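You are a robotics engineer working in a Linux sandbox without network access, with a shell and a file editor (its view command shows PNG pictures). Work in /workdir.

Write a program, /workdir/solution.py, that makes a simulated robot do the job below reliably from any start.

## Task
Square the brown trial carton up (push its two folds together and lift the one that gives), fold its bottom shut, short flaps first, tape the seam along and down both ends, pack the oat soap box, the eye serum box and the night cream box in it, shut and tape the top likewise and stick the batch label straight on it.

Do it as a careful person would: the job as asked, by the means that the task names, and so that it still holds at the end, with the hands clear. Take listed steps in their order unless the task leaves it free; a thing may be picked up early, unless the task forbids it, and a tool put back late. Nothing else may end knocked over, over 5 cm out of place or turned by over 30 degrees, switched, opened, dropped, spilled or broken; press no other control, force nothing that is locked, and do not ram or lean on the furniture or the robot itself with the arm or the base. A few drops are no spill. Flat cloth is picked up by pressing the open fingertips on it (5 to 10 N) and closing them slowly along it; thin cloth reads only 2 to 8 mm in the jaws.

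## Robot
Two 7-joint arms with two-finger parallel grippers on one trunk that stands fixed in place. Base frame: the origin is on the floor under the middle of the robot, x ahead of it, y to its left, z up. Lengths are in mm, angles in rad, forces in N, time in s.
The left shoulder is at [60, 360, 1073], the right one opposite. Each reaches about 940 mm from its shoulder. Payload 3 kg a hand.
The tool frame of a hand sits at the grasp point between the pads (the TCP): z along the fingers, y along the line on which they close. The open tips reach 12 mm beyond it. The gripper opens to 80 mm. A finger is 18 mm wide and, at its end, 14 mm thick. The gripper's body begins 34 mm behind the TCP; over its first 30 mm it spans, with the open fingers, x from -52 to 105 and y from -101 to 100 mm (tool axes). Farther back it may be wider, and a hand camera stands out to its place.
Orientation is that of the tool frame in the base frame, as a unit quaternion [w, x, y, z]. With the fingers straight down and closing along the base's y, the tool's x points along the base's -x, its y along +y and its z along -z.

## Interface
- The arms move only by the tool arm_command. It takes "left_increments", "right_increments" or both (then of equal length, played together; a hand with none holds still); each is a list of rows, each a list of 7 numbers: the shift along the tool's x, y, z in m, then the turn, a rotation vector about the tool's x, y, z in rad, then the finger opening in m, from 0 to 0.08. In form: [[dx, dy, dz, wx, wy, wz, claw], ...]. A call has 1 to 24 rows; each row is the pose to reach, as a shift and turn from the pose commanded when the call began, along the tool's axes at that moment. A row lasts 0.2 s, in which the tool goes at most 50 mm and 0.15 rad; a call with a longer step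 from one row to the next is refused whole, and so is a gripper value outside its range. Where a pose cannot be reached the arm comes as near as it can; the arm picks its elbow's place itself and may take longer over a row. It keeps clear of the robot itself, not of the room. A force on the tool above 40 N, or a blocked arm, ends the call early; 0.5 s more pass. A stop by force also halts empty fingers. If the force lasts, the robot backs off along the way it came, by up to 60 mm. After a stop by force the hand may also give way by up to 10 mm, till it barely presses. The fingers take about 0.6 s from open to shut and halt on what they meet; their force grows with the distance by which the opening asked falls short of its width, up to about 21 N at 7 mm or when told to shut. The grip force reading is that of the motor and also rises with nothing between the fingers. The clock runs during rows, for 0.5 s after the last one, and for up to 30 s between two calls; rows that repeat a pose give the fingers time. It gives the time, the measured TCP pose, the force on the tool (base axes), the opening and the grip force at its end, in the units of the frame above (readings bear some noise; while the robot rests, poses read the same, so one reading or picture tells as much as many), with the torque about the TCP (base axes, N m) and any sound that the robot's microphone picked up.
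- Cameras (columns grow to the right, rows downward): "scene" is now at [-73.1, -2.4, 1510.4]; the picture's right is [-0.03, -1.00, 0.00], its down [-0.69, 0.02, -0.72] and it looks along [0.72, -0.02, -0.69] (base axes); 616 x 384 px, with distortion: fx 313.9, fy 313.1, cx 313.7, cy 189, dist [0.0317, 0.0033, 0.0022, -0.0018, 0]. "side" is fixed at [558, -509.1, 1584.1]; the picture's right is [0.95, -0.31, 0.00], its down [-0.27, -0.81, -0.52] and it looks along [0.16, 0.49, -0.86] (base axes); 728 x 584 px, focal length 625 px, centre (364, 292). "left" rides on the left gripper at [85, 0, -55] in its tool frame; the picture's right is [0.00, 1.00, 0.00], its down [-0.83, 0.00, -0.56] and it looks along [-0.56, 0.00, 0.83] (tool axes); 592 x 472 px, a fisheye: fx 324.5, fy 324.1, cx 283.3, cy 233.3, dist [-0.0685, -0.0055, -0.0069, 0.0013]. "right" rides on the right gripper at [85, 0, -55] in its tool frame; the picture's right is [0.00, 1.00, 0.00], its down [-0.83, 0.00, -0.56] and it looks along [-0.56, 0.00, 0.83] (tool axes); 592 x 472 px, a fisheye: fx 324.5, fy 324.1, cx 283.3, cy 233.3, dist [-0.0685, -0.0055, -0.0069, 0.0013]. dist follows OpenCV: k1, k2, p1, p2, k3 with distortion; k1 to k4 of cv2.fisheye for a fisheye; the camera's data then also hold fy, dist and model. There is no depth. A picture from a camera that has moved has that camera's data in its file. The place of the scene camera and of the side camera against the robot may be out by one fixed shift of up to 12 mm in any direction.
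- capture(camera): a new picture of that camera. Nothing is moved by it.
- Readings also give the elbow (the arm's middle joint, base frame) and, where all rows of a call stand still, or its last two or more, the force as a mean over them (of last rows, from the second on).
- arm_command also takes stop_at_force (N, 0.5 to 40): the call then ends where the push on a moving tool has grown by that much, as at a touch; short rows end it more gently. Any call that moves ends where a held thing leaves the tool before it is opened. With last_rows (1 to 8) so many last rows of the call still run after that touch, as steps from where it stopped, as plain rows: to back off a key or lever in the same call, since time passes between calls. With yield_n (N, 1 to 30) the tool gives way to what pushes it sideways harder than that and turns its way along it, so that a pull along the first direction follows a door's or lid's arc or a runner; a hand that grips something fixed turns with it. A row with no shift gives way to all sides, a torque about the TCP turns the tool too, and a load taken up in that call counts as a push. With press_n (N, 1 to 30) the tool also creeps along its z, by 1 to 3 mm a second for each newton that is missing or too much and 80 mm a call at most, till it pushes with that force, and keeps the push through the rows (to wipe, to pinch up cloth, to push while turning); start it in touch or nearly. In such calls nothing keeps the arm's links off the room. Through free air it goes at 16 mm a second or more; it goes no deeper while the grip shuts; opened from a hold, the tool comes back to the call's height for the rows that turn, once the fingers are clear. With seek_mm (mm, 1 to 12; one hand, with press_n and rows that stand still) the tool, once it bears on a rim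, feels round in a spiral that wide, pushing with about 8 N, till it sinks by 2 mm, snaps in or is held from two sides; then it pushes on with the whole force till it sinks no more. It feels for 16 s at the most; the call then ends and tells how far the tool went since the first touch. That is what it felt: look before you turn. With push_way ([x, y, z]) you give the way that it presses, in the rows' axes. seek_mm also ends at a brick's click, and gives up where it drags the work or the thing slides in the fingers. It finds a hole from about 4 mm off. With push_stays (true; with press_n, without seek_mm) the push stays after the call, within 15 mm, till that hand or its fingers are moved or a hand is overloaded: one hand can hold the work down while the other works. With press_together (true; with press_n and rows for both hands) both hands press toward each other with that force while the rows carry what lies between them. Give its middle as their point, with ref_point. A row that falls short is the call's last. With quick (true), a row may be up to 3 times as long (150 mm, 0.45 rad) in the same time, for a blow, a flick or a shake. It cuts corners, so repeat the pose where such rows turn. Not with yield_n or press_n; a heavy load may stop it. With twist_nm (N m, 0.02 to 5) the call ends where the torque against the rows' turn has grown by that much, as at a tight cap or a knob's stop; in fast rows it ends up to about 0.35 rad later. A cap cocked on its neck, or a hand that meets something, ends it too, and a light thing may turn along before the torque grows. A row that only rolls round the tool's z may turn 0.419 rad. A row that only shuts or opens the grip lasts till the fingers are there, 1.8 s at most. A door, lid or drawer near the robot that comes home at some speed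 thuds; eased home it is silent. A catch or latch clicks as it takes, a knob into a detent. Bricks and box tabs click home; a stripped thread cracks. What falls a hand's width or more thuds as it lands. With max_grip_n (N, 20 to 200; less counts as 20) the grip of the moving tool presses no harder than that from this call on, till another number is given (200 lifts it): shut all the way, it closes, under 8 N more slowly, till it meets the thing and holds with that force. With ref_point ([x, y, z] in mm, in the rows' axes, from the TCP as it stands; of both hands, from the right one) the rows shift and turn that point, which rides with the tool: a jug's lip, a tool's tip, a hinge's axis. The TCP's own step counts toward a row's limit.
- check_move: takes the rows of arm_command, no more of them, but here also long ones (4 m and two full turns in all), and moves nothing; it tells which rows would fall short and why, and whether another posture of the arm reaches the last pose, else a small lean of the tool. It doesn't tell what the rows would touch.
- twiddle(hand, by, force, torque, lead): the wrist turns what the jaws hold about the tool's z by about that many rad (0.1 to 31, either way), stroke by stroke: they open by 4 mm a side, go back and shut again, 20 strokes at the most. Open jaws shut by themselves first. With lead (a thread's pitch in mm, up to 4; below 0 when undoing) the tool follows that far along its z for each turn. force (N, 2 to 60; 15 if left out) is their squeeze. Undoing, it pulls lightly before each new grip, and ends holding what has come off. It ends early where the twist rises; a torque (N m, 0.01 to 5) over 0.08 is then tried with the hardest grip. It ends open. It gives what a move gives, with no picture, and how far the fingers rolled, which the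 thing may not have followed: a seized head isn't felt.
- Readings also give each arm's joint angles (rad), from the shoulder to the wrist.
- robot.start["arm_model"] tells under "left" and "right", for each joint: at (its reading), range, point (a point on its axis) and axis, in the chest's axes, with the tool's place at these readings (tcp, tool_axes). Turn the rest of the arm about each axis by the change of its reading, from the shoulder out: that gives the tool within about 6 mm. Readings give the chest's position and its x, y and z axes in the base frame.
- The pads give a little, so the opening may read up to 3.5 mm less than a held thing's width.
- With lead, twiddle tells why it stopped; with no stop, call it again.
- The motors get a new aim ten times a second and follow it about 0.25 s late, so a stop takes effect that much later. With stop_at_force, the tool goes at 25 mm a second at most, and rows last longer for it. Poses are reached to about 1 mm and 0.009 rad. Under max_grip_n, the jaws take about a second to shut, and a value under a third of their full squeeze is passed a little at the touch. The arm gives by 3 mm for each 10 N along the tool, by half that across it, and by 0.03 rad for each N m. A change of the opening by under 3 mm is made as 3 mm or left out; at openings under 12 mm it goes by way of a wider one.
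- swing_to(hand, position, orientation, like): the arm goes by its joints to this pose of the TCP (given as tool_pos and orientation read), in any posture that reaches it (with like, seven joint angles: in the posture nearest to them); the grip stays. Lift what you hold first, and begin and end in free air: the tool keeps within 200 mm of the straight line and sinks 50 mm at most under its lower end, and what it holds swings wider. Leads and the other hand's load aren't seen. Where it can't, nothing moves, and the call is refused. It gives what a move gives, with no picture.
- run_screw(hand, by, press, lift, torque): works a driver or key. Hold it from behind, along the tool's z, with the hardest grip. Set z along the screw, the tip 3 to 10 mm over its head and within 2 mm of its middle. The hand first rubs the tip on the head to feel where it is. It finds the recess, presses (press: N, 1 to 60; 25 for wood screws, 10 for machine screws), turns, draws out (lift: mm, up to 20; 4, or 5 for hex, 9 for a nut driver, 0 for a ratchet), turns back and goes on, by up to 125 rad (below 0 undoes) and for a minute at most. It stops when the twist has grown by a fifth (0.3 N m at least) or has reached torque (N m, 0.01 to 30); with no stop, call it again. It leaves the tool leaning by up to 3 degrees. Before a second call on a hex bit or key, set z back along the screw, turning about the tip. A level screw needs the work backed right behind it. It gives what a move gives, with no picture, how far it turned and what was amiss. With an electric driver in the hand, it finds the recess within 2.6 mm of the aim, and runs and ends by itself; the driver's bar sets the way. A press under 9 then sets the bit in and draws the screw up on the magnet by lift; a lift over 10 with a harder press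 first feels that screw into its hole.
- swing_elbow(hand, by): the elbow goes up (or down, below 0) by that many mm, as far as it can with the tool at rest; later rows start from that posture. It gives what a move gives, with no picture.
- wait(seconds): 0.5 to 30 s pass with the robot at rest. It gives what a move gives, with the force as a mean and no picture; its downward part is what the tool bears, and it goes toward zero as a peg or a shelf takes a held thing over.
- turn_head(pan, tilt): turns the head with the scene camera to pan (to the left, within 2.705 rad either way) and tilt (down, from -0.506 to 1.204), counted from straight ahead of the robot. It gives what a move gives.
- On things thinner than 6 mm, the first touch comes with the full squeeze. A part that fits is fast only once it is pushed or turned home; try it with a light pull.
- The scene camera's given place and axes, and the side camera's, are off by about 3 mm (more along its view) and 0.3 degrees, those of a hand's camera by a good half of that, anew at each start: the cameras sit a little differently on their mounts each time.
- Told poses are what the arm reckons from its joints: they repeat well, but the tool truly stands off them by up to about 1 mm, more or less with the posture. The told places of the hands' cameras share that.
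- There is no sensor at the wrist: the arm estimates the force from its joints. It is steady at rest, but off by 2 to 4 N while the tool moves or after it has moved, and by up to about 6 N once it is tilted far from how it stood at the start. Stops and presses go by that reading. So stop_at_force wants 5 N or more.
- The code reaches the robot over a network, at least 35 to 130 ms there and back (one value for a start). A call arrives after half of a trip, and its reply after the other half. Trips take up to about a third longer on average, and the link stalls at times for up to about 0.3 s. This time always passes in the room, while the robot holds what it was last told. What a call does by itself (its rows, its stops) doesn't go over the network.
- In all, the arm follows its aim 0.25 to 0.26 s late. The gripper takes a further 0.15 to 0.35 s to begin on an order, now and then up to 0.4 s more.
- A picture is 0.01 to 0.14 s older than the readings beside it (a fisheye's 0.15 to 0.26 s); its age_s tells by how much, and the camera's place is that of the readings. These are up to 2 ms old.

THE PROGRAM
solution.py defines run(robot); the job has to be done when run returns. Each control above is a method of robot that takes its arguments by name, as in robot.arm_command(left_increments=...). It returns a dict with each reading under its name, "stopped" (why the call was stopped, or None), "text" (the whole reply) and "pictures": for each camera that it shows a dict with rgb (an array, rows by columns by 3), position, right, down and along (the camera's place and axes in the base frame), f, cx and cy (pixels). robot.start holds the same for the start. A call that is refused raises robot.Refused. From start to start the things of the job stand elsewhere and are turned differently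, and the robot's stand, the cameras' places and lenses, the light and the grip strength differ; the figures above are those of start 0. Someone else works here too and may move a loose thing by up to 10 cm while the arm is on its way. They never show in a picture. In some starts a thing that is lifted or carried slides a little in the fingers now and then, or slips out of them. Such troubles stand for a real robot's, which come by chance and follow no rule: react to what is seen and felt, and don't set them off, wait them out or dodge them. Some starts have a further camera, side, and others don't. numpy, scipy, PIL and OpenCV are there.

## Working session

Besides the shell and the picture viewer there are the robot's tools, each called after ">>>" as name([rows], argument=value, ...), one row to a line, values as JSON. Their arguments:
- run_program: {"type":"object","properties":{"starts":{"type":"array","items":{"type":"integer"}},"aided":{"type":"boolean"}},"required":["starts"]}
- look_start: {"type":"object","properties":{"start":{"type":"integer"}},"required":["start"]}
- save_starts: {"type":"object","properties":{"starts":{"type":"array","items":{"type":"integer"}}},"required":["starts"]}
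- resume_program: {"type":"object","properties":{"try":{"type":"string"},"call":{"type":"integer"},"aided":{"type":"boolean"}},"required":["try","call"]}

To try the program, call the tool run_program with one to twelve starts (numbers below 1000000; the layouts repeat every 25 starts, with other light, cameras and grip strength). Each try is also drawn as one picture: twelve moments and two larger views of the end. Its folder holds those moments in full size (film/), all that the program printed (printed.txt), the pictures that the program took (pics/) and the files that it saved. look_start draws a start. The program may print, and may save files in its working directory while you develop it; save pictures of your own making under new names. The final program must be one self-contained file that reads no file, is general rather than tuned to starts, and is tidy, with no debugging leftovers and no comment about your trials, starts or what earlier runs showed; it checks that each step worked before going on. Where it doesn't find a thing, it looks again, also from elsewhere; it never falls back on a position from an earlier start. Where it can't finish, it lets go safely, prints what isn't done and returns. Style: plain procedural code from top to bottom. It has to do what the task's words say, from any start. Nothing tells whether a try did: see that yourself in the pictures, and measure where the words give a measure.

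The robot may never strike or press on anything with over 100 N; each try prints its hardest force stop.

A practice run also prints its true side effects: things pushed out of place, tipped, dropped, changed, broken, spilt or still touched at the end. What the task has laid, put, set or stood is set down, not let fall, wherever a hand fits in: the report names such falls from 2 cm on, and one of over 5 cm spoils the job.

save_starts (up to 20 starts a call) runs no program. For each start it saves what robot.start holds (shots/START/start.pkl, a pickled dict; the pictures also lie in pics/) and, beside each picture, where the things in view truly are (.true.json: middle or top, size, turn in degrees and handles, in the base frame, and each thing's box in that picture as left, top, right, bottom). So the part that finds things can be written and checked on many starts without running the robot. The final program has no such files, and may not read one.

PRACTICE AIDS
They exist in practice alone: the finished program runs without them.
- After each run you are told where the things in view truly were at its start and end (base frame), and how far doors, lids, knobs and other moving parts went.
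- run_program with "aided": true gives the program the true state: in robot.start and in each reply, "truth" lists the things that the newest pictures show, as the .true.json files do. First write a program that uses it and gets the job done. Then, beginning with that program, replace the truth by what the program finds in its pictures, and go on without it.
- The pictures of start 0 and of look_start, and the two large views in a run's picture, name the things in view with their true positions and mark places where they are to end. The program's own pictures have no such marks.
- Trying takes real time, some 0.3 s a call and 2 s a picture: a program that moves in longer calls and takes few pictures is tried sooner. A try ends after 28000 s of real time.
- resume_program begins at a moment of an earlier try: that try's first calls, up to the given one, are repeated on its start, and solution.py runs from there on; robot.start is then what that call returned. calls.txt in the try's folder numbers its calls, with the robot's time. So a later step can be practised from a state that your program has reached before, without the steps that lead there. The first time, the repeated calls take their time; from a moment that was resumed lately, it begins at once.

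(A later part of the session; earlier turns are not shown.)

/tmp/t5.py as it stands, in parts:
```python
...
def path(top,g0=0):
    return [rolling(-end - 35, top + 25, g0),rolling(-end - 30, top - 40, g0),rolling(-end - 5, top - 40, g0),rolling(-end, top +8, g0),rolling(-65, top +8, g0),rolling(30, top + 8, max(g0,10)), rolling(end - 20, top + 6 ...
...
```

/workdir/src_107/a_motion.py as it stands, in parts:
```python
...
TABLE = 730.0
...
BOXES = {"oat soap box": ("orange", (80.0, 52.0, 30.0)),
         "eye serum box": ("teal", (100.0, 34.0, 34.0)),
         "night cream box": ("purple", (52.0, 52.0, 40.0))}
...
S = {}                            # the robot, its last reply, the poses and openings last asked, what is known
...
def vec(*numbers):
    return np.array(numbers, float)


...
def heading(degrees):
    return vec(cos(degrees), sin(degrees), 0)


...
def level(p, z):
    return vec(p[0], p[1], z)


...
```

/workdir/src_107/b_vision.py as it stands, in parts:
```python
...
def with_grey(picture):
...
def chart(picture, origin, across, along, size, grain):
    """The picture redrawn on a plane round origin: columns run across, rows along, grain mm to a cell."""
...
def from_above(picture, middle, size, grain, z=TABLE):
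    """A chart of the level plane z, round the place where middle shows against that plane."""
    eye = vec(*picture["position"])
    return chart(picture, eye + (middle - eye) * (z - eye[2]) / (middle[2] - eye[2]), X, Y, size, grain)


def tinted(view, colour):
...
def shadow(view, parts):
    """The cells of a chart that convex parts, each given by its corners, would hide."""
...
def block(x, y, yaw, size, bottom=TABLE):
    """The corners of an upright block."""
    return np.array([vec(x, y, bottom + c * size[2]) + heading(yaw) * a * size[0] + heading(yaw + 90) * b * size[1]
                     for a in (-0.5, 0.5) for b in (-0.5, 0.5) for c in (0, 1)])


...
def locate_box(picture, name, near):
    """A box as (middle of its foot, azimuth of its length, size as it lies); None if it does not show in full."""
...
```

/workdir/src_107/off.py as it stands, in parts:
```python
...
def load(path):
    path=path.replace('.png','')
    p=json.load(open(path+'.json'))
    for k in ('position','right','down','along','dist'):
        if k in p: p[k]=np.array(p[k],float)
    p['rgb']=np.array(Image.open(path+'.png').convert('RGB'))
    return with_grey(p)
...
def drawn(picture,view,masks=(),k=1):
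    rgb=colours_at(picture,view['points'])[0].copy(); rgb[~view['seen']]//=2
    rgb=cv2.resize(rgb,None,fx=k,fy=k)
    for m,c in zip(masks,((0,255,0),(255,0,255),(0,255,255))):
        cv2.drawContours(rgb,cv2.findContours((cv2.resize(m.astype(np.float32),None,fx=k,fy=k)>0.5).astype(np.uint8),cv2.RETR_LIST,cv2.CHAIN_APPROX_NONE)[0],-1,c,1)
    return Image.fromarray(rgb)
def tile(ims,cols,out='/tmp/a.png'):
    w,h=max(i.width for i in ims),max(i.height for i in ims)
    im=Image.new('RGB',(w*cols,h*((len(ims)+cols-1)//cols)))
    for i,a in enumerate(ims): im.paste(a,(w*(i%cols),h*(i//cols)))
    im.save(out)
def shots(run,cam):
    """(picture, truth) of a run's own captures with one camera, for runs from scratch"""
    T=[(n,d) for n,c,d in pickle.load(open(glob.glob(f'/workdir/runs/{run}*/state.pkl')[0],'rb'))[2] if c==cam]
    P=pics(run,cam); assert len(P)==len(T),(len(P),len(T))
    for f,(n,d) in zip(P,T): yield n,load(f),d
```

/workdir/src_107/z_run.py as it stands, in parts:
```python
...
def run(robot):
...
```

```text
truly, at the start (base frame, mm): brown trial carton middle [735.0, 105.0, 732.0], turned -90.0 degrees; oat soap box middle [609.0, -346.0, 745.0], turned 164.0 degrees; brown trial carton inside top [690.0, 105.0, 808.0], turned -90.0 degrees; eye serum box middle [826.0, -206.0, 747.0], turned -142.0 degrees; night cream box middle [751.0, -374.0, 750.0], turned -60.0 degrees; batch label middle [675.0, 315.0, 805.0], turned -90.0 degrees; brown trial carton left bottom flap middle [650.0, 140.0, 738.0], turned to 0.0 degrees (shut 90.0, open 0.0); label feeder middle [701.0, 315.0, 767.0], turned -90.0 degrees; brown trial carton front bottom flap middle [646.0, 105.0, 732.0], turned to 0.0 degrees (shut 90.0, open 0.0); brown trial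 carton back bottom flap middle [646.0, -45.0, 741.0], turned to 0.0 degrees (shut 90.0, open 0.0); brown trial carton left wall middle [735.0, 140.0, 738.0], turned to 2.0 degrees (shut 90.0, open 0.0); brown trial carton back wall middle [735.0, -45.0, 741.0], turned to 178.0 degrees (shut 90.0, open 0.0); brown trial carton left top flap middle [820.0, 140.0, 738.0], turned to 0.0 degrees (shut 90.0, open 0.0); brown trial carton front top flap middle [824.0, 105.0, 732.0], turned to 0.0 degrees (shut 90.0, open 0.0); brown trial carton back top flap middle [824.0, -45.0, 741.0], turned to 0.0 degrees (shut 90.0, open 0.0); blue tape gun middle [764.0, 469.0, 759.0], turned 10.0 degrees
truly, at the end (base frame, mm): brown trial carton middle [783.0, -34.0, 782.0], turned -90.0 degrees; oat soap box middle [673.0, -35.0, 748.0], turned 0.0 degrees; brown trial carton inside top [706.0, -33.0, 738.0], turned -90.0 degrees; eye serum box middle [684.0, -35.0, 786.0], turned 1.0 degrees; night cream box middle [750.0, -34.0, 753.0], turned -90.0 degrees; batch label middle [673.0, -32.0, 835.0], turned 180.0 degrees; label feeder middle [701.0, 315.0, 767.0], turned -90.0 degrees; blue tape gun middle [763.0, 473.0, 759.0], turned 11.0 degrees; brown trial carton right top flap middle [705.0, -108.0, 829.0], turned to 89.9 degrees (shut 90.0, open 0.0)
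truly, parts that move: brown trial carton left bottom flap turns from 90 (shut) to 0 (open) degrees: 0 at the start, 0 to 149.6 on the way, 89.7 at the end; brown trial carton front bottom flap turns from 90 (shut) to 0 (open) degrees: 0 at the start, -75.9 to 90.3 on the way, 90 at the end; brown trial carton back bottom flap turns from 90 (shut) to 0 (open) degrees: 0 at the start, -74.4 to 90.3 on the way, 90 at the end; brown trial carton left wall turns from 90 (shut) to 0 (open) degrees: 2 at the start, 2 to 135 on the way, 89.4 at the end; brown trial carton back wall turns from 90 (shut) to 0 (open) degrees: 178 at the start, 45 to 178 on the way, 90.6 at the end; brown trial carton left top flap turns from 90 (shut) to 0 (open) degrees: 0 at the start, 0 to 149.3 on the way, 89.9 at the end; brown trial carton front top flap turns from 90 (shut) to 0 (open) degrees: 0 at the start, -73.8 to 90.3 on the way, 90.2 at the end; brown trial carton back top flap turns from 90 (shut) to 0 (open) degrees: 0 at the start, -75.1 to 90.3 on the way, 90.2 at the end
The carton is packed, taped and labelled.

start 526: the program ran to its end; ended at 1497 s after 671 calls; force stops 0; side effects: none; picture: runs/108_start526/film.png
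truly, at the start (base frame, mm): brown trial carton middle [677.0, 213.0, 732.0], turned -71.0 degrees; oat soap box middle [753.0, -102.0, 745.0], turned 145.0 degrees; brown trial carton inside top [635.0, 199.0, 808.0], turned -71.0 degrees; eye serum box middle [587.0, -90.0, 747.0], turned -91.0 degrees; night cream box middle [623.0, -197.0, 750.0], turned 135.0 degrees; batch label middle [651.0, 448.0, 805.0], turned -82.0 degrees; brown trial carton left bottom flap middle [585.0, 220.0, 738.0], turned to 0.0 degrees (shut 90.0, open 0.0); label feeder middle [677.0, 452.0, 767.0], turned -82.0 degrees; brown trial carton front bottom flap middle [593.0, 185.0, 732.0], turned to 0.0 degrees (shut 90.0, open 0.0); brown trial carton left wall middle [666.0, 247.0, 738.0], turned to 2.0 degrees (shut 90.0, open 0.0); brown trial carton back bottom flap middle [641.0, 43.0, 741.0], turned to 0.0 degrees (shut 90.0, open 0.0); brown trial carton right bottom flap middle [656.0, 11.0, 734.0], turned to -0.0 degrees (shut 90.0, open 0.0); brown trial carton left top flap middle [746.0, 274.0, 738.0], turned to 0.0 degrees (shut 90.0, open 0.0); brown trial carton front top flap middle [761.0, 242.0, 732.0], turned to 0.0 degrees (shut 90.0, open 0.0); brown trial carton back wall middle [725.0, 71.0, 741.0], turned to 178.0 degrees (shut 90.0, open 0.0); brown trial carton right wall middle [736.0, 38.0, 734.0], turned to 2.0 degrees (shut 90.0, open 0.0)
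truly, at the end (base frame, mm): brown trial carton middle [783.0, 0.0, 782.0], turned -91.0 degrees; oat soap box middle [675.0, -1.0, 748.0], turned 180.0 degrees; brown trial carton inside top [706.0, 1.0, 738.0], turned -91.0 degrees; eye serum box middle [687.0, 0.0, 786.0], turned 0.0 degrees; night cream box middle [750.0, -1.0, 753.0], turned 90.0 degrees; batch label middle [674.0, 1.0, 835.0], turned 180.0 degrees; label feeder middle [677.0, 452.0, 767.0], turned -82.0 degrees
truly, parts that move: brown trial carton left bottom flap turns from 90 (shut) to 0 (open) degrees: 0 at the start, 0 to 150.9 on the way, 89.7 at the end; brown trial carton front bottom flap turns from 90 (shut) to 0 (open) degrees: 0 at the start, -76 to 90.3 on the way, 90 at the end; brown trial carton left wall turns from 90 (shut) to 0 (open) degrees: 2 at the start, 2 to 135 on the way, 88.9 at the end; brown trial carton back bottom flap turns from 90 (shut) to 0 (open) degrees: 0 at the start, -75.2 to 90.3 on the way, 90 at the end; brown trial carton right bottom flap turns from 90 (shut) to 0 (open) degrees: -0 at the start, -0 to 151.3 on the way, 89.7 at the end; brown trial carton left top flap turns from 90 (shut) to 0 (open) degrees: 0 at the start, 0 to 149.3 on the way, 89.9 at the end; brown trial carton front top flap turns from 90 (shut) to 0 (open) degrees: 0 at the start, -74.6 to 90.3 on the way, 90.2 at the end; brown trial carton back wall turns from 90 (shut) to 0 (open) degrees: 178 at the start, 45 to 178 on the way, 91.1 at the end
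The carton is packed, taped and labelled.

start 527: the program ran to its end; ended at 1582 s after 707 calls; force stops 1, the hardest at 40 N; side effects: none; picture: runs/108_start527/film.png
truly, at the start (base frame, mm): brown trial carton middle [735.0, 105.0, 732.0], turned -90.0 degrees; oat soap box middle [617.0, -418.0, 745.0], turned -3.0 degrees; brown trial carton inside top [690.0, 105.0, 808.0], turned -90.0 degrees; eye serum box middle [833.0, -316.0, 747.0], turned 118.0 degrees; night cream box middle [730.0, -294.0, 750.0], turned 59.0 degrees; batch label middle [675.0, 315.0, 805.0], turned -90.0 degrees; label feeder middle [701.0, 315.0, 767.0], turned -90.0 degrees; brown trial carton left bottom flap middle [650.0, 140.0, 738.0], turned to 0.0 degrees (shut 90.0, open 0.0); brown trial carton front bottom flap middle [646.0, 105.0, 732.0], turned to 0.0 degrees (shut 90.0, open 0.0); brown trial carton left wall middle [735.0, 140.0, 738.0], turned to 2.0 degrees (shut 90.0, open 0.0); brown trial carton left top flap middle [820.0, 140.0, 738.0], turned to 0.0 degrees (shut 90.0, open 0.0); blue tape gun middle [764.0, 469.0, 759.0], turned 10.0 degrees; brown trial carton right bottom flap middle [650.0, -80.0, 734.0], turned to -0.0 degrees (shut 90.0, open 0.0); brown trial carton front top flap middle [824.0, 105.0, 732.0], turned to 0.0 degrees (shut 90.0, open 0.0); brown trial carton back bottom flap middle [646.0, -45.0, 741.0], turned to 0.0 degrees (shut 90.0, open 0.0); brown trial carton right wall middle [735.0, -80.0, 734.0], turned to 2.0 degrees (shut 90.0, open 0.0)
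truly, at the end (base frame, mm): brown trial carton middle [784.0, -36.0, 782.0], turned -91.0 degrees; oat soap box middle [675.0, -37.0, 748.0], turned -180.0 degrees; brown trial carton inside top [707.0, -35.0, 738.0], turned -91.0 degrees; eye serum box middle [687.0, -37.0, 786.0], turned -180.0 degrees; night cream box middle [750.0, -37.0, 754.0], turned 0.0 degrees; batch label middle [675.0, -34.0, 835.0], turned 179.0 degrees; label feeder middle [700.0, 315.0, 767.0], turned -90.0 degrees; blue tape gun middle [762.0, 476.0, 759.0], turned 11.0 degrees; brown trial carton right top flap middle [705.0, -110.0, 829.0], turned to 89.9 degrees (shut 90.0, open 0.0); brown trial carton right wall middle [705.0, -148.0, 782.0], turned to 88.7 degrees (shut 90.0, open 0.0)
truly, parts that move: brown trial carton left bottom flap turns from 90 (shut) to 0 (open) degrees: 0 at the start, 0 to 153.4 on the way, 89.7 at the end; brown trial carton front bottom flap turns from 90 (shut) to 0 (open) degrees: 0 at the start, -75.8 to 90.3 on the way, 90 at the end; brown trial carton left wall turns from 90 (shut) to 0 (open) degrees: 2 at the start, 2 to 135 on the way, 88.7 at the end; brown trial carton left top flap turns from 90 (shut) to 0 (open) degrees: 0 at the start, 0 to 150.8 on the way, 89.9 at the end; brown trial carton right bottom flap turns from 90 (shut) to 0 (open) degrees: -0 at the start, -0 to 151.7 on the way, 89.7 at the end; brown trial carton front top flap turns from 90 (shut) to 0 (open) degrees: 0 at the start, -74.4 to 90.3 on the way, 90.2 at the end; brown trial carton back bottom flap turns from 90 (shut) to 0 (open) degrees: 0 at the start, -76.1 to 90.3 on the way, 90 at the end; brown trial carton right wall turns from 90 (shut) to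 0 (open) degrees: 2 at the start, 2 to 135 on the way, 88.7 at the end
The carton is packed, taped and labelled.

start 528: the program ran to its end; ended at 1814 s after 927 calls; force stops 0; side effects: none; picture: runs/108_start528/film.png
truly, at the start (base frame, mm): oat soap box middle [664.0, -316.0, 745.0], turned 43.0 degrees; brown trial carton inside top [677.0, 139.0, 808.0], turned -88.0 degrees; eye serum box middle [795.0, -206.0, 747.0], turned 50.0 degrees; night cream box middle [769.0, -316.0, 750.0], turned -54.0 degrees; batch label middle [725.0, 349.0, 805.0], turned -87.0 degrees; brown trial carton left bottom flap middle [636.0, 173.0, 738.0], turned to 0.0 degrees (shut 90.0, open 0.0); brown trial carton front bottom flap middle [633.0, 137.0, 732.0], turned to 0.0 degrees (shut 90.0, open 0.0); brown trial carton left wall middle [721.0, 175.0, 738.0], turned to 2.0 degrees (shut 90.0, open 0.0); brown trial carton right bottom flap middle [642.0, -48.0, 734.0], turned to -0.0 degrees (shut 90.0, open 0.0); brown trial carton back bottom flap middle [637.0, -13.0, 741.0], turned to 0.0 degrees (shut 90.0, open 0.0); label feeder middle [751.0, 350.0, 767.0], turned -87.0 degrees; brown trial carton right wall middle [727.0, -45.0, 734.0], turned to 2.0 degrees (shut 90.0, open 0.0); brown trial carton back wall middle [726.0, -10.0, 741.0], turned to 178.0 degrees (shut 90.0, open 0.0); brown trial carton left top flap middle [806.0, 178.0, 738.0], turned to 0.0 degrees (shut 90.0, open 0.0); brown trial carton front top flap middle [811.0, 143.0, 732.0], turned to 0.0 degrees (shut 90.0, open 0.0); brown trial carton right top flap middle [812.0, -42.0, 734.0], turned to -0.0 degrees (shut 90.0, open 0.0)
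truly, at the end (base frame, mm): brown trial carton middle [747.0, -3.0, 782.0], turned -141.0 degrees; oat soap box middle [670.0, -462.0, 745.0], turned -9.0 degrees; brown trial carton inside top [698.0, 56.0, 738.0], turned -141.0 degrees; eye serum box middle [870.0, -462.0, 747.0], turned -7.0 degrees; night cream box middle [763.0, -462.0, 750.0], turned -98.0 degrees; batch label middle [725.0, 349.0, 805.0], turned -87.0 degrees; brown trial carton back top flap middle [631.0, 132.0, 862.0], turned to -40.2 degrees (shut 90.0, open 0.0); label feeder middle [751.0, 350.0, 767.0], turned -87.0 degrees
truly, parts that move: brown trial carton left bottom flap turns from 90 (shut) to 0 (open) degrees: 0 at the start, 0 to 150.3 on the way, 90 at the end; brown trial carton front bottom flap turns from 90 (shut) to 0 (open) degrees: 0 at the start, -75.7 to 90.3 on the way, 90.2 at the end; brown trial carton left wall turns from 90 (shut) to 0 (open) degrees: 2 at the start, 2 to 135 on the way, 88.4 at the end; brown trial carton right bottom flap turns from 90 (shut) to 0 (open) degrees: -0 at the start, -0 to 155 on the way, 90 at the end; brown trial carton back bottom flap turns from 90 (shut) to 0 (open) degrees: 0 at the start, -75.5 to 90.4 on the way, 90.3 at the end; brown trial carton right wall turns from 90 (shut) to 0 (open) degrees: 2 at the start, 2 to 135 on the way, 88.4 at the end; brown trial carton back wall turns from 90 (shut) to 0 (open) degrees: 178 at the start, 45 to 178 on the way, 91.6 at the end; brown trial carton left top flap turns from 90 (shut) to 0 (open) degrees: 0 at the start, 0 to 0 on the way, 0 at the end
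Stopped: the oat soap box was not found. Not done: pack the oat soap box, pack the night cream box, pack the eye serum box, fold the top shut, tape the top, slide the carton clear, lay the label on, press the label down, put the tape gun back, take the hands clear.

start 529: the program ran to its end; ended at 1517 s after 673 calls; force stops 0; side effects: none; picture: runs/108_start529/film.png
truly, at the start (base frame, mm): oat soap box middle [752.0, -198.0, 745.0], turned 66.0 degrees; brown trial carton inside top [661.0, 310.0, 808.0], turned -104.0 degrees; eye serum box middle [802.0, -38.0, 747.0], turned 96.0 degrees; night cream box middle [671.0, -24.0, 750.0], turned 63.0 degrees; batch label middle [696.0, 505.0, 805.0], turned -94.0 degrees; brown trial carton front bottom flap middle [618.0, 321.0, 732.0], turned to 0.0 degrees (shut 90.0, open 0.0); brown trial carton left bottom flap middle [630.0, 354.0, 738.0], turned to 0.0 degrees (shut 90.0, open 0.0); brown trial carton back bottom flap middle [582.0, 175.0, 741.0], turned to 0.0 degrees (shut 90.0, open 0.0); brown trial carton left wall middle [713.0, 333.0, 738.0], turned to 2.0 degrees (shut 90.0, open 0.0); brown trial carton right bottom flap middle [577.0, 140.0, 734.0], turned to -0.0 degrees (shut 90.0, open 0.0); brown trial carton back wall middle [668.0, 154.0, 741.0], turned to 178.0 degrees (shut 90.0, open 0.0); label feeder middle [722.0, 503.0, 767.0], turned -94.0 degrees; brown trial carton right wall middle [659.0, 119.0, 734.0], turned to 2.0 degrees (shut 90.0, open 0.0); brown trial carton left top flap middle [795.0, 313.0, 738.0], turned to 0.0 degrees (shut 90.0, open 0.0); brown trial carton front top flap middle [791.0, 278.0, 732.0], turned to 0.0 degrees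 (shut 90.0, open 0.0); brown trial carton back top flap middle [754.0, 132.0, 741.0], turned to 0.0 degrees (shut 90.0, open 0.0)
truly, at the end (base frame, mm): brown trial carton middle [784.0, 30.0, 782.0], turned -92.0 degrees; oat soap box middle [678.0, 30.0, 748.0], turned 180.0 degrees; brown trial carton inside top [707.0, 32.0, 738.0], turned -92.0 degrees; eye serum box middle [690.0, 29.0, 786.0], turned -180.0 degrees; night cream box middle [750.0, 31.0, 754.0], turned 0.0 degrees; batch label middle [676.0, 31.0, 835.0], turned 179.0 degrees; label feeder middle [722.0, 504.0, 767.0], turned -94.0 degrees
truly, parts that move: brown trial carton front bottom flap turns from 90 (shut) to 0 (open) degrees: 0 at the start, -76.4 to 90.3 on the way, 90 at the end; brown trial carton left bottom flap turns from 90 (shut) to 0 (open) degrees: 0 at the start, 0 to 149.6 on the way, 89.7 at the end; brown trial carton back bottom flap turns from 90 (shut) to 0 (open) degrees: 0 at the start, -75.7 to 90.3 on the way, 90 at the end; brown trial carton left wall turns from 90 (shut) to 0 (open) degrees: 2 at the start, 2 to 135 on the way, 88.2 at the end; brown trial carton right bottom flap turns from 90 (shut) to 0 (open) degrees: -0 at the start, -0 to 153.5 on the way, 89.7 at the end; brown trial carton back wall turns from 90 (shut) to 0 (open) degrees: 178 at the start, 45 to 178 on the way, 91.8 at the end; brown trial carton right wall turns from 90 (shut) to 0 (open) degrees: 2 at the start, 2 to 135 on the way, 88.2 at the end; brown trial carton left top flap turns from 90 (shut) to 0 (open) degrees: 0 at the start, 0 to 149.4 on the way, 89.9 at the end
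The carton is packed, taped and labelled.
```

```bash
cd /workdir && cat src/off.py; ls runs/108_start528/pics | grep png | tr '\n' ' ' | cut -c1-2200; cat runs/108_start528/printed.txt
```

```text
import json,glob,pickle,sys,time
for f in sorted(glob.glob('/workdir/src/[a-z]_*.py')): exec(''.join(l for l in open(f) if not l.rstrip().endswith('#DEV')))
sys.path.insert(0,'/workdir/dev')
from PIL import Image, ImageDraw
from sheet import sheet
from tools_truth import truth
np.set_printoptions(precision=1, suppress=True, linewidth=200)
S['chest']=vec(0,0,1073)
def load(path):
    path=path.replace('.png','')
    p=json.load(open(path+'.json'))
    for k in ('position','right','down','along','dist'):
        if k in p: p[k]=np.array(p[k],float)
    p['rgb']=np.array(Image.open(path+'.png').convert('RGB'))
    return with_grey(p)
def pics(run,cam=''):
    return [x for x in sorted(glob.glob(f'/workdir/runs/{run}*/pics/*{cam}.png'),key=lambda x:int(x.split('/')[-1].split('_')[0])) if '/000_' not in x]
def drawn(picture,view,masks=(),k=1):
    rgb=colours_at(picture,view['points'])[0].copy(); rgb[~view['seen']]//=2
    rgb=cv2.resize(rgb,None,fx=k,fy=k)
    for m,c in zip(masks,((0,255,0),(255,0,255),(0,255,255))):
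        cv2.drawContours(rgb,cv2.findContours((cv2.resize(m.astype(np.float32),None,fx=k,fy=k)>0.5).astype(np.uint8),cv2.RETR_LIST,cv2.CHAIN_APPROX_NONE)[0],-1,c,1)
    return Image.fromarray(rgb)
def tile(ims,cols,out='/tmp/a.png'):
    w,h=max(i.width for i in ims),max(i.height for i in ims)
    im=Image.new('RGB',(w*cols,h*((len(ims)+cols-1)//cols)))
    for i,a in enumerate(ims): im.paste(a,(w*(i%cols),h*(i//cols)))
    im.save(out)
def shots(run,cam):
    """(picture, truth) of a run's own captures with one camera, for runs from scratch"""
    T=[(n,d) for n,c,d in pickle.load(open(glob.glob(f'/workdir/runs/{run}*/state.pkl')[0],'rb'))[2] if c==cam]
    P=pics(run,cam); assert len(P)==len(T),(len(P),len(T))
    for f,(n,d) in zip(P,T): yield n,load(f),d
000_left.png 000_right.png 000_scene.png 000_side.png 006_scene.png 009_right.png 013_scene.png 016_right.png 020_right.png 024_right.png 027_right.png 031_right.png 044_right.png 047_right.png 050_right.png 053_right.png 056_right.png 059_right.png 063_right.png 065_right.png 069_right.png 082_right.png 086_right.png 098_right.png 104_scene.png 107_left.png 121_left.png 169_right.png 187_right.png 190_right.png 201_right.png 220_right.png 223_right.png 249_right.png 252_right.png 255_scene.png 258_left.png 261_scene.png 264_left.png 273_left.png 287_right.png 340_right.png 342_right.png 345_right.png 351_left.png 357_right.png 375_right.png 391_right.png 407_right.png 410_right.png 421_right.png 438_right.png 441_right.png 443_right.png 448_right.png 452_right.png 456_right.png 458_right.png 462_right.png 466_right.png 471_right.png 473_right.png 477_right.png 481_right.png 484_scene.png 487_right.png 490_right.png 494_right.png 496_right.png 500_right.png 504_right.png 507_scene.png 510_right.png 514_right.png 516_right.png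 520_right.png 524_right.png 527_scene.png 530_right.png 533_right.png 537_right.png 539_right.png 543_right.png 547_right.png 550_scene.png 553_right.png 564_right.png 566_right.png 570_right.png 574_right.png 577_scene.png 580_right.png 584_right.png 586_right.png 590_right.png 594_right.png 597_scene.png 600_right.png 604_right.png 606_right.png 610_right.png 614_right.png 618_right.png 620_right.png 624_right.png 628_right.png 633_right.png 635_right.png 639_right.png 643_right.png 646_scene.png 649_right.png 653_right.png 655_right.png 659_right.png 663_right.png 666_scene.png 669_right.png 672_right.png 683_right.png 685_right.png 689_right.png 693_right.png 696_scene.png 699_right.png 703_right.png 705_right.png 709_right.png 713_right.png 716_scene.png 719_right.png 723_right.png 725_right.png 729_right.png 733_right.png 736_scene.png 739_right.png 742_right.png 745_right.png 748_right.png 751_right.png 754_right.png 757_right.png 768_right.png 770_right.png 774_right.png 778_right.png 781_scene.png 784_right.png 788_right.png 790_right.png 794_right.png 798_right.png 801_scene.png 804_right.png 808_right.png 810_right.png 814_right.
Stopped: the oat soap box was not found. Not done: pack the oat soap box, pack the night cream box, pack the eye serum box, fold the top shut, tape the top, slide the carton clear, lay the label on, press the label down, put the tape gun back, take the hands clear.
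```

```bash
cd /workdir/src && cat > /tmp/t1.py <<'E'
exec(open('/workdir/src/off.py').read())
S['front'],S['edge']=598,-524
ims=[]
name="oat soap box"; colour,size=BOXES[name]
for n in (9,16,86,448,452,456,477,487):
    p=load(f'/workdir/runs/108_start528/pics/{n:03d}_right.png')
    near=vec(664,-316,TABLE) if n<30 else vec(670,-462,TABLE)
    view=from_above(p,level(near,TABLE+30),(110,110),1.25)
    print(n,p['grey'],locate_box(p,name,near))
    ims.append(drawn(p,view,[tinted(view,colour),tinted(view,'pale')],2))
tile(ims,4)
E
python3 /tmp/t1.py
```

```text
9 [216. 212. 207.] None
16 [211. 206. 202.] None
86 [203. 199. 195.] None
448 [196. 191. 187.] None
452 [201. 196. 192.] (array([ 667.5, -462.8,  730. ]), np.float64(170.42998909551957), (80.0, 52.0, 30.0))
456 [198. 194. 190.] None
477 [206. 202. 198.] None
487 [216. 211. 207.] None
```

View /tmp/a.png

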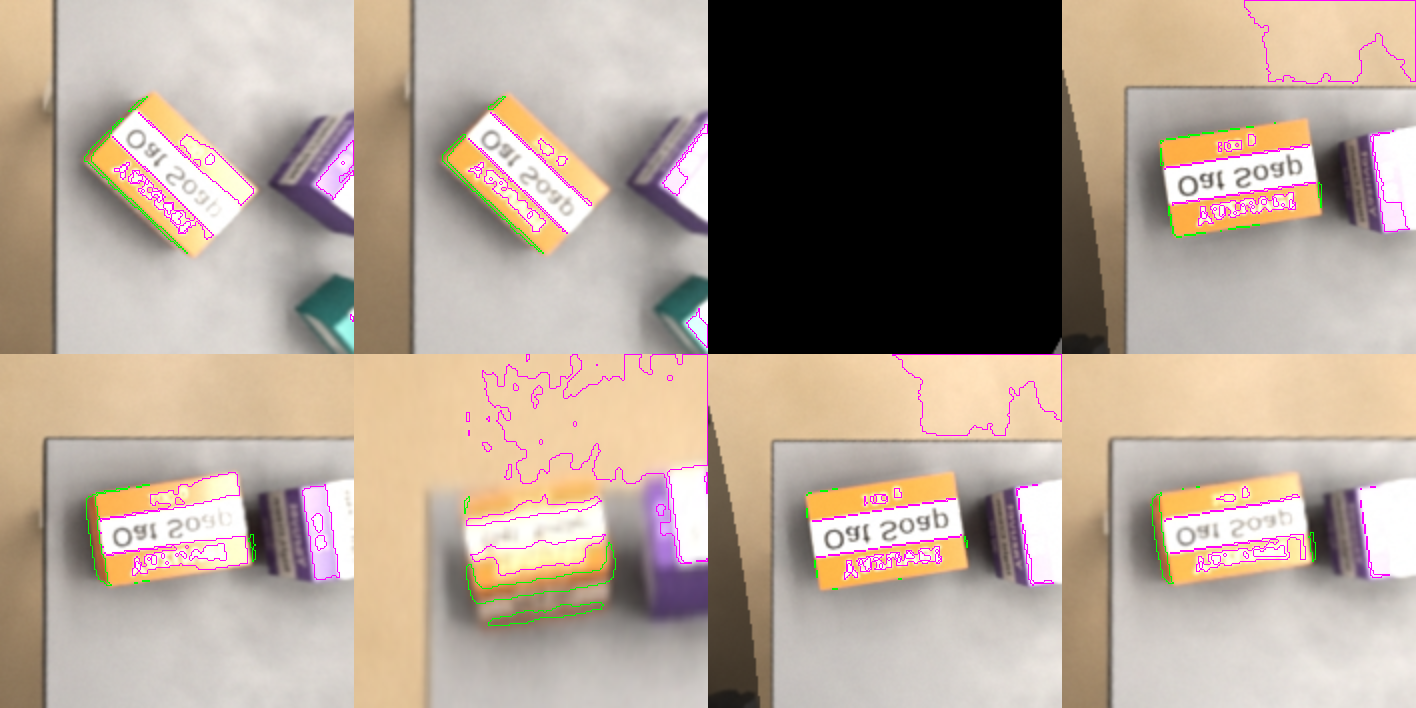

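```bash
cd /workdir/src && cat > /tmp/t2.py <<'E'
exec(open('/workdir/src/off.py').read())
import os,re
seen={}
for d in sorted(glob.glob('/workdir/runs/*_start*')):
    s=int(d.split('start')[-1]); run=os.path.basename(d)
    if int(run[:3])<85: continue
    R=[x for x in sorted(glob.glob(d+'/pics/*_right.png')) if '/000_' not in x]
    L=[x for x in sorted(glob.glob(d+'/pics/*_left.png')) if '/000_' not in x]
    C=[x for x in sorted(glob.glob(d+'/pics/*_scene.png')) if '/000_' not in x]
    if len(R)>25 and L and C and R[0].split('/')[-1].startswith('009'): seen[s]=(run,load(R[0])['grey'],load(L[0])['grey'],load(C[0])['grey'])
pickle.dump(seen,open('/tmp/seen.pkl','wb'))
print(len(seen))
for k,n in ((1,'right'),(2,'left'),(3,'scene')):
    o=sorted(seen,key=lambda s:seen[s][k].mean())
    print(n,'median',np.median([seen[s][k].mean() for s in o]),'low',[(s,seen[s][k].astype(int).tolist()) for s in o[:3]],'high',[(s,seen[s][k].astype(int).tolist()) for s in o[-5:]])
E
python3 /tmp/t2.py; ls /workdir/shots | wc -l
```

```text
49
right median 156.33333333333334 low [(420, [136, 131, 128]), (517, [135, 134, 135]), (414, [139, 138, 133])] high [(211, [178, 177, 175]), (316, [179, 176, 176]), (0, [183, 181, 175]), (524, [183, 180, 181]), (528, [216, 212, 207])]
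left median 156.66666666666666 low [(313, [127, 129, 129]), (405, [137, 128, 121]), (526, [138, 133, 129])] high [(411, [173, 171, 167]), (516, [180, 172, 164]), (528, [183, 180, 177]), (529, [185, 184, 182]), (404, [197, 194, 190])]
scene median 151.66666666666666 low [(203, [108, 105, 105]), (209, [129, 124, 120]), (400, [140, 135, 132])] high [(518, [164, 161, 160]), (304, [166, 163, 162]), (517, [168, 167, 159]), (527, [176, 164, 158]), (101, [177, 176, 176])]
30
```

>>> save_starts(starts=[600,601,602,603,604,605,606,607,608,609,610,611,612,613,614,615,616,617,618,619])

```text
shots/600: start.pkl, pics/000_scene.true.json, pics/000_right.true.json, pics/000_left.true.json, pics/000_side.true.json
shots/601: start.pkl, pics/000_scene.true.json, pics/000_right.true.json, pics/000_left.true.json, pics/000_side.true.json
shots/602: start.pkl, pics/000_scene.true.json, pics/000_right.true.json, pics/000_left.true.json, pics/000_side.true.json
shots/603: start.pkl, pics/000_scene.true.json, pics/000_right.true.json, pics/000_left.true.json, pics/000_side.true.json
shots/604: start.pkl, pics/000_scene.true.json, pics/000_right.true.json, pics/000_left.true.json, pics/000_side.true.json
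shots/605: start.pkl, pics/000_scene.true.json, pics/000_right.true.json, pics/000_left.true.json, pics/000_side.true.json
shots/606: start.pkl, pics/000_scene.true.json, pics/000_right.true.json, pics/000_left.true.json, pics/000_side.true.json
shots/607: start.pkl, pics/000_scene.true.json, pics/000_right.true.json, pics/000_left.true.json, pics/000_side.true.json
shots/608: start.pkl, pics/000_scene.true.json, pics/000_right.true.json, pics/000_left.true.json, pics/000_side.true.json
shots/609: start.pkl, pics/000_scene.true.json, pics/000_right.true.json, pics/000_left.true.json, pics/000_side.true.json
shots/610: start.pkl, pics/000_scene.true.json, pics/000_right.true.json, pics/000_left.true.json, pics/000_side.true.json
shots/611: start.pkl, pics/000_scene.true.json, pics/000_right.true.json, pics/000_left.true.json, pics/000_side.true.json
shots/612: start.pkl, pics/000_scene.true.json, pics/000_right.true.json, pics/000_left.true.json, pics/000_side.true.json
shots/613: start.pkl, pics/000_scene.true.json, pics/000_right.true.json, pics/000_left.true.json, pics/000_side.true.json
shots/614: start.pkl, pics/000_scene.true.json, pics/000_right.true.json, pics/000_left.true.json, pics/000_side.true.json
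shots/615: start.pkl, pics/000_scene.true.json, pics/000_right.true.json, pics/000_left.true.json, pics/000_side.true.json
shots/616: start.pkl, pics/000_scene.true.json, pics/000_right.true.json, pics/000_left.true.json, pics/000_side.true.json
shots/617: start.pkl, pics/000_scene.true.json, pics/000_right.true.json, pics/000_left.true.json, pics/000_side.true.json
shots/618: start.pkl, pics/000_scene.true.json, pics/000_right.true.json, pics/000_left.true.json, pics/000_side.true.json
shots/619: start.pkl, pics/000_scene.true.json, pics/000_right.true.json, pics/000_left.true.json, pics/000_side.true.json
```

>>> save_starts(starts=[620,621,622,623,624,625,626,627,628,629,630,631,632,633,634,635,636,637,638,639])

```text
shots/620: start.pkl, pics/000_scene.true.json, pics/000_right.true.json, pics/000_left.true.json, pics/000_side.true.json
shots/621: start.pkl, pics/000_scene.true.json, pics/000_right.true.json, pics/000_left.true.json, pics/000_side.true.json
shots/622: start.pkl, pics/000_scene.true.json, pics/000_right.true.json, pics/000_left.true.json, pics/000_side.true.json
shots/623: start.pkl, pics/000_scene.true.json, pics/000_right.true.json, pics/000_left.true.json, pics/000_side.true.json
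shots/624: start.pkl, pics/000_scene.true.json, pics/000_right.true.json, pics/000_left.true.json, pics/000_side.true.json
shots/625: start.pkl, pics/000_scene.true.json, pics/000_right.true.json, pics/000_left.true.json, pics/000_side.true.json
shots/626: start.pkl, pics/000_scene.true.json, pics/000_right.true.json, pics/000_left.true.json, pics/000_side.true.json
shots/627: start.pkl, pics/000_scene.true.json, pics/000_right.true.json, pics/000_left.true.json, pics/000_side.true.json
shots/628: start.pkl, pics/000_scene.true.json, pics/000_right.true.json, pics/000_left.true.json, pics/000_side.true.json
shots/629: start.pkl, pics/000_scene.true.json, pics/000_right.true.json, pics/000_left.true.json, pics/000_side.true.json
shots/630: start.pkl, pics/000_scene.true.json, pics/000_right.true.json, pics/000_left.true.json, pics/000_side.true.json
shots/631: start.pkl, pics/000_scene.true.json, pics/000_right.true.json, pics/000_left.true.json, pics/000_side.true.json
shots/632: start.pkl, pics/000_scene.true.json, pics/000_right.true.json, pics/000_left.true.json, pics/000_side.true.json
shots/633: start.pkl, pics/000_scene.true.json, pics/000_right.true.json, pics/000_left.true.json, pics/000_side.true.json
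shots/634: start.pkl, pics/000_scene.true.json, pics/000_right.true.json, pics/000_left.true.json, pics/000_side.true.json
shots/635: start.pkl, pics/000_scene.true.json, pics/000_right.true.json, pics/000_left.true.json, pics/000_side.true.json
shots/636: start.pkl, pics/000_scene.true.json, pics/000_right.true.json, pics/000_left.true.json, pics/000_side.true.json
shots/637: start.pkl, pics/000_scene.true.json, pics/000_right.true.json, pics/000_left.true.json, pics/000_side.true.json
shots/638: start.pkl, pics/000_scene.true.json, pics/000_right.true.json, pics/000_left.true.json, pics/000_side.true.json
shots/639: start.pkl, pics/000_scene.true.json, pics/000_right.true.json, pics/000_left.true.json, pics/000_side.true.json
```

>>> save_starts(starts=[640,641,642,643,644,645,646,647,648,649,650,651,652,653,654,655,656,657,658,659])

```text
shots/640: start.pkl, pics/000_scene.true.json, pics/000_right.true.json, pics/000_left.true.json, pics/000_side.true.json
shots/641: start.pkl, pics/000_scene.true.json, pics/000_right.true.json, pics/000_left.true.json, pics/000_side.true.json
shots/642: start.pkl, pics/000_scene.true.json, pics/000_right.true.json, pics/000_left.true.json, pics/000_side.true.json
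shots/643: start.pkl, pics/000_scene.true.json, pics/000_right.true.json, pics/000_left.true.json, pics/000_side.true.json
shots/644: start.pkl, pics/000_scene.true.json, pics/000_right.true.json, pics/000_left.true.json, pics/000_side.true.json
shots/645: start.pkl, pics/000_scene.true.json, pics/000_right.true.json, pics/000_left.true.json, pics/000_side.true.json
shots/646: start.pkl, pics/000_scene.true.json, pics/000_right.true.json, pics/000_left.true.json, pics/000_side.true.json
shots/647: start.pkl, pics/000_scene.true.json, pics/000_right.true.json, pics/000_left.true.json, pics/000_side.true.json
shots/648: start.pkl, pics/000_scene.true.json, pics/000_right.true.json, pics/000_left.true.json, pics/000_side.true.json
shots/649: start.pkl, pics/000_scene.true.json, pics/000_right.true.json, pics/000_left.true.json, pics/000_side.true.json
shots/650: start.pkl, pics/000_scene.true.json, pics/000_right.true.json, pics/000_left.true.json, pics/000_side.true.json
shots/651: start.pkl, pics/000_scene.true.json, pics/000_right.true.json, pics/000_left.true.json, pics/000_side.true.json
shots/652: start.pkl, pics/000_scene.true.json, pics/000_right.true.json, pics/000_left.true.json, pics/000_side.true.json
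shots/653: start.pkl, pics/000_scene.true.json, pics/000_right.true.json, pics/000_left.true.json, pics/000_side.true.json
shots/654: start.pkl, pics/000_scene.true.json, pics/000_right.true.json, pics/000_left.true.json, pics/000_side.true.json
shots/655: start.pkl, pics/000_scene.true.json, pics/000_right.true.json, pics/000_left.true.json, pics/000_side.true.json
shots/656: start.pkl, pics/000_scene.true.json, pics/000_right.true.json, pics/000_left.true.json, pics/000_side.true.json
shots/657: start.pkl, pics/000_scene.true.json, pics/000_right.true.json, pics/000_left.true.json, pics/000_side.true.json
shots/658: start.pkl, pics/000_scene.true.json, pics/000_right.true.json, pics/000_left.true.json, pics/000_side.true.json
shots/659: start.pkl, pics/000_scene.true.json, pics/000_right.true.json, pics/000_left.true.json, pics/000_side.true.json
```

>>> save_starts(starts=[660,661,662,663,664,665,666,667,668,669,670,671,672,673,674,675,676,677,678,679])

```text
shots/660: start.pkl, pics/000_scene.true.json, pics/000_right.true.json, pics/000_left.true.json, pics/000_side.true.json
shots/661: start.pkl, pics/000_scene.true.json, pics/000_right.true.json, pics/000_left.true.json, pics/000_side.true.json
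shots/662: start.pkl, pics/000_scene.true.json, pics/000_right.true.json, pics/000_left.true.json, pics/000_side.true.json
shots/663: start.pkl, pics/000_scene.true.json, pics/000_right.true.json, pics/000_left.true.json, pics/000_side.true.json
shots/664: start.pkl, pics/000_scene.true.json, pics/000_right.true.json, pics/000_left.true.json, pics/000_side.true.json
shots/665: start.pkl, pics/000_scene.true.json, pics/000_right.true.json, pics/000_left.true.json, pics/000_side.true.json
shots/666: start.pkl, pics/000_scene.true.json, pics/000_right.true.json, pics/000_left.true.json, pics/000_side.true.json
shots/667: start.pkl, pics/000_scene.true.json, pics/000_right.true.json, pics/000_left.true.json, pics/000_side.true.json
shots/668: start.pkl, pics/000_scene.true.json, pics/000_right.true.json, pics/000_left.true.json, pics/000_side.true.json
shots/669: start.pkl, pics/000_scene.true.json, pics/000_right.true.json, pics/000_left.true.json, pics/000_side.true.json
shots/670: start.pkl, pics/000_scene.true.json, pics/000_right.true.json, pics/000_left.true.json, pics/000_side.true.json
shots/671: start.pkl, pics/000_scene.true.json, pics/000_right.true.json, pics/000_left.true.json, pics/000_side.true.json
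shots/672: start.pkl, pics/000_scene.true.json, pics/000_right.true.json, pics/000_left.true.json, pics/000_side.true.json
shots/673: start.pkl, pics/000_scene.true.json, pics/000_right.true.json, pics/000_left.true.json, pics/000_side.true.json
shots/674: start.pkl, pics/000_scene.true.json, pics/000_right.true.json, pics/000_left.true.json, pics/000_side.true.json
shots/675: start.pkl, pics/000_scene.true.json, pics/000_right.true.json, pics/000_left.true.json, pics/000_side.true.json
shots/676: start.pkl, pics/000_scene.true.json, pics/000_right.true.json, pics/000_left.true.json, pics/000_side.true.json
shots/677: start.pkl, pics/000_scene.true.json, pics/000_right.true.json, pics/000_left.true.json, pics/000_side.true.json
shots/678: start.pkl, pics/000_scene.true.json, pics/000_right.true.json, pics/000_left.true.json, pics/000_side.true.json
shots/679: start.pkl, pics/000_scene.true.json, pics/000_right.true.json, pics/000_left.true.json, pics/000_side.true.json
```

```bash
cd /workdir/src && cat > /tmp/t3.py <<'E'
exec(open('/workdir/src/off.py').read())
import os
G={}
for d in sorted(glob.glob('/workdir/shots/*')):
    G[int(os.path.basename(d))]=[load(f'{d}/pics/000_{c}.png')['grey'] for c in ('right','left','scene')]
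G[528]=[load(f'/workdir/runs/108_start528/pics/000_{c}.png')['grey'] for c in ('right','left','scene')]
for k,n in enumerate(('right','left','scene')):
    o=sorted(G,key=lambda s:G[s][k].mean())
    print(n,len(o),'pct',np.percentile([G[s][k].mean() for s in o],(5,25,50,75,95)),'low',[(s,int(G[s][k].mean())) for s in o[:4]],'high',[(s,int(G[s][k].mean())) for s in o[-6:]])
    print('   r/b',np.round(np.percentile([G[s][k][0]/G[s][k][2] for s in o],(0,5,50,95,100)),2).tolist())
E
python3 /tmp/t3.py
```

```text
right 111 pct [140.6 150.2 158.  167.8 178.7] low [(660, 128), (14, 132), (647, 132), (9, 137)] high [(605, 179), (678, 179), (29, 181), (615, 184), (13, 185), (528, 210)]
   r/b [0.87, 0.98, 1.05, 1.13, 1.17]
left 111 pct [125.  134.2 145.3 154.  173.7] low [(661, 122), (612, 122), (605, 123), (28, 124)] high [(602, 174), (676, 174), (642, 178), (12, 185), (654, 185), (24, 189)]
   r/b [0.92, 0.98, 1.05, 1.13, 1.18]
scene 111 pct [133.7 141.5 149.3 156.7 167.7] low [(650, 128), (649, 131), (648, 132), (674, 132)] high [(633, 168), (620, 168), (625, 168), (678, 168), (618, 172), (665, 174)]
   r/b [0.95, 0.98, 1.06, 1.13, 1.2]
```

```bash
cd /workdir/src && cat > /tmp/t4.py <<'E'
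exec(open('/workdir/src/off.py').read())
import os,re
def exposed(p,grey):
    q=dict(p); q['rgb']=np.clip(p['rgb']*(grey/p['grey'].mean()),0,255).astype(np.uint8); return with_grey(q)
pc=lambda a:np.round(np.percentile(a,(1,10,50,90,99.5)),2).tolist()
out={}
for run in ('106_start400','106_start404','106_start408','105_start420','105_start414','105_start411'):
    log=open(f'/workdir/runs/{run}/log.txt').read()
    S['front'],S['edge']=map(float,re.search(r'table (\S+) (\S+)\n   ?',log.replace('\nSTEP 1','\n  STEP 1')).groups())
    n_pack=int(re.search(r'pack the oat soap box @(\d+)',log).group(1))
    for n,p,d in shots(run,'right'):
        for g in (155,216):
            if n<12 and 'oat soap box' in d:
                t=d['oat soap box']; q=exposed(p,g); v=from_above(q,vec(*t['centre']),(90,90),1.25)
                m=shadow(v,[block(*t['centre'][:2],t['yaw'],(74,46,0),760)])>0.5
                m&=v['yellow']>0.2
                out.setdefault(('soap',g),[]).append(np.c_[v['red'][m],v['yellow'][m],v['light'][m]])
            if n_pack<n<n_pack+8:
                q=exposed(p,g); v=chart(q,vec(*d['inside'].get('top',d['inside'].get('centre'))[:2],770),heading(39),heading(129),(130,130),1.5)
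                m=tinted(v,'brown')
                out.setdefault(('carton',g),[]).append(np.c_[v['red'][m],v['yellow'][m],v['light'][m]])
for k,a in out.items():
    a=np.vstack(a); print(k,len(a),'red',pc(a[:,0]),'yellow',pc(a[:,1]),'light',pc(a[:,2]))
    b=a[a[:,2]>0.7]; print('     light>0.7',len(b),'red',pc(b[:,0]),'yellow',pc(b[:,1]))
E
python3 /tmp/t4.py
```

```text
Traceback (most recent call last):
  File "/tmp/t4.py", line 9, in <module>
    S['front'],S['edge']=map(float,re.search(r'table (\S+) (\S+)\n   ?',log.replace('\nSTEP 1','\n  STEP 1')).groups())
    ^^^^^^^^^^^^^^^^^^^^
ValueError: could not convert string to float: '@0'
```

```bash
cd /workdir/src && sed -i "s|^    S\['front'\],S\['edge'\]=.*|    S['front'],S['edge']=map(float,re.search(r'   table (\\\\S+) (\\\\S+)',log).groups())|" /tmp/t4.py && python3 /tmp/t4.py
```

```text
('soap', 155) 12563 red [0.08, 0.19, 0.34, 0.49, 0.54] yellow [0.2, 0.22, 0.4, 0.8, 0.91] light [0.78, 0.91, 1.07, 1.25, 1.32]
     light>0.7 12493 red [0.08, 0.19, 0.33, 0.49, 0.54] yellow [0.2, 0.22, 0.4, 0.8, 0.91]
('soap', 216) 10404 red [-0.03, 0.03, 0.15, 0.28, 0.44] yellow [0.2, 0.24, 0.46, 0.83, 0.93] light [0.73, 0.8, 0.92, 1.05, 1.1]
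     light>0.7 10331 red [-0.03, 0.03, 0.15, 0.27, 0.43] yellow [0.2, 0.24, 0.46, 0.83, 0.93]
('carton', 155) 359201 red [0.16, 0.18, 0.21, 0.25, 0.32] yellow [0.27, 0.3, 0.33, 0.38, 0.5] light [0.22, 0.32, 0.58, 0.87, 0.97]
     light>0.7 74249 red [0.16, 0.17, 0.18, 0.21, 0.22] yellow [0.26, 0.3, 0.31, 0.33, 0.35]
('carton', 216) 359110 red [0.15, 0.18, 0.21, 0.25, 0.32] yellow [0.28, 0.3, 0.33, 0.39, 0.52] light [0.22, 0.32, 0.57, 0.87, 0.96]
     light>0.7 73265 red [0.13, 0.16, 0.18, 0.21, 0.23] yellow [0.26, 0.3, 0.31, 0.33, 0.35]
```

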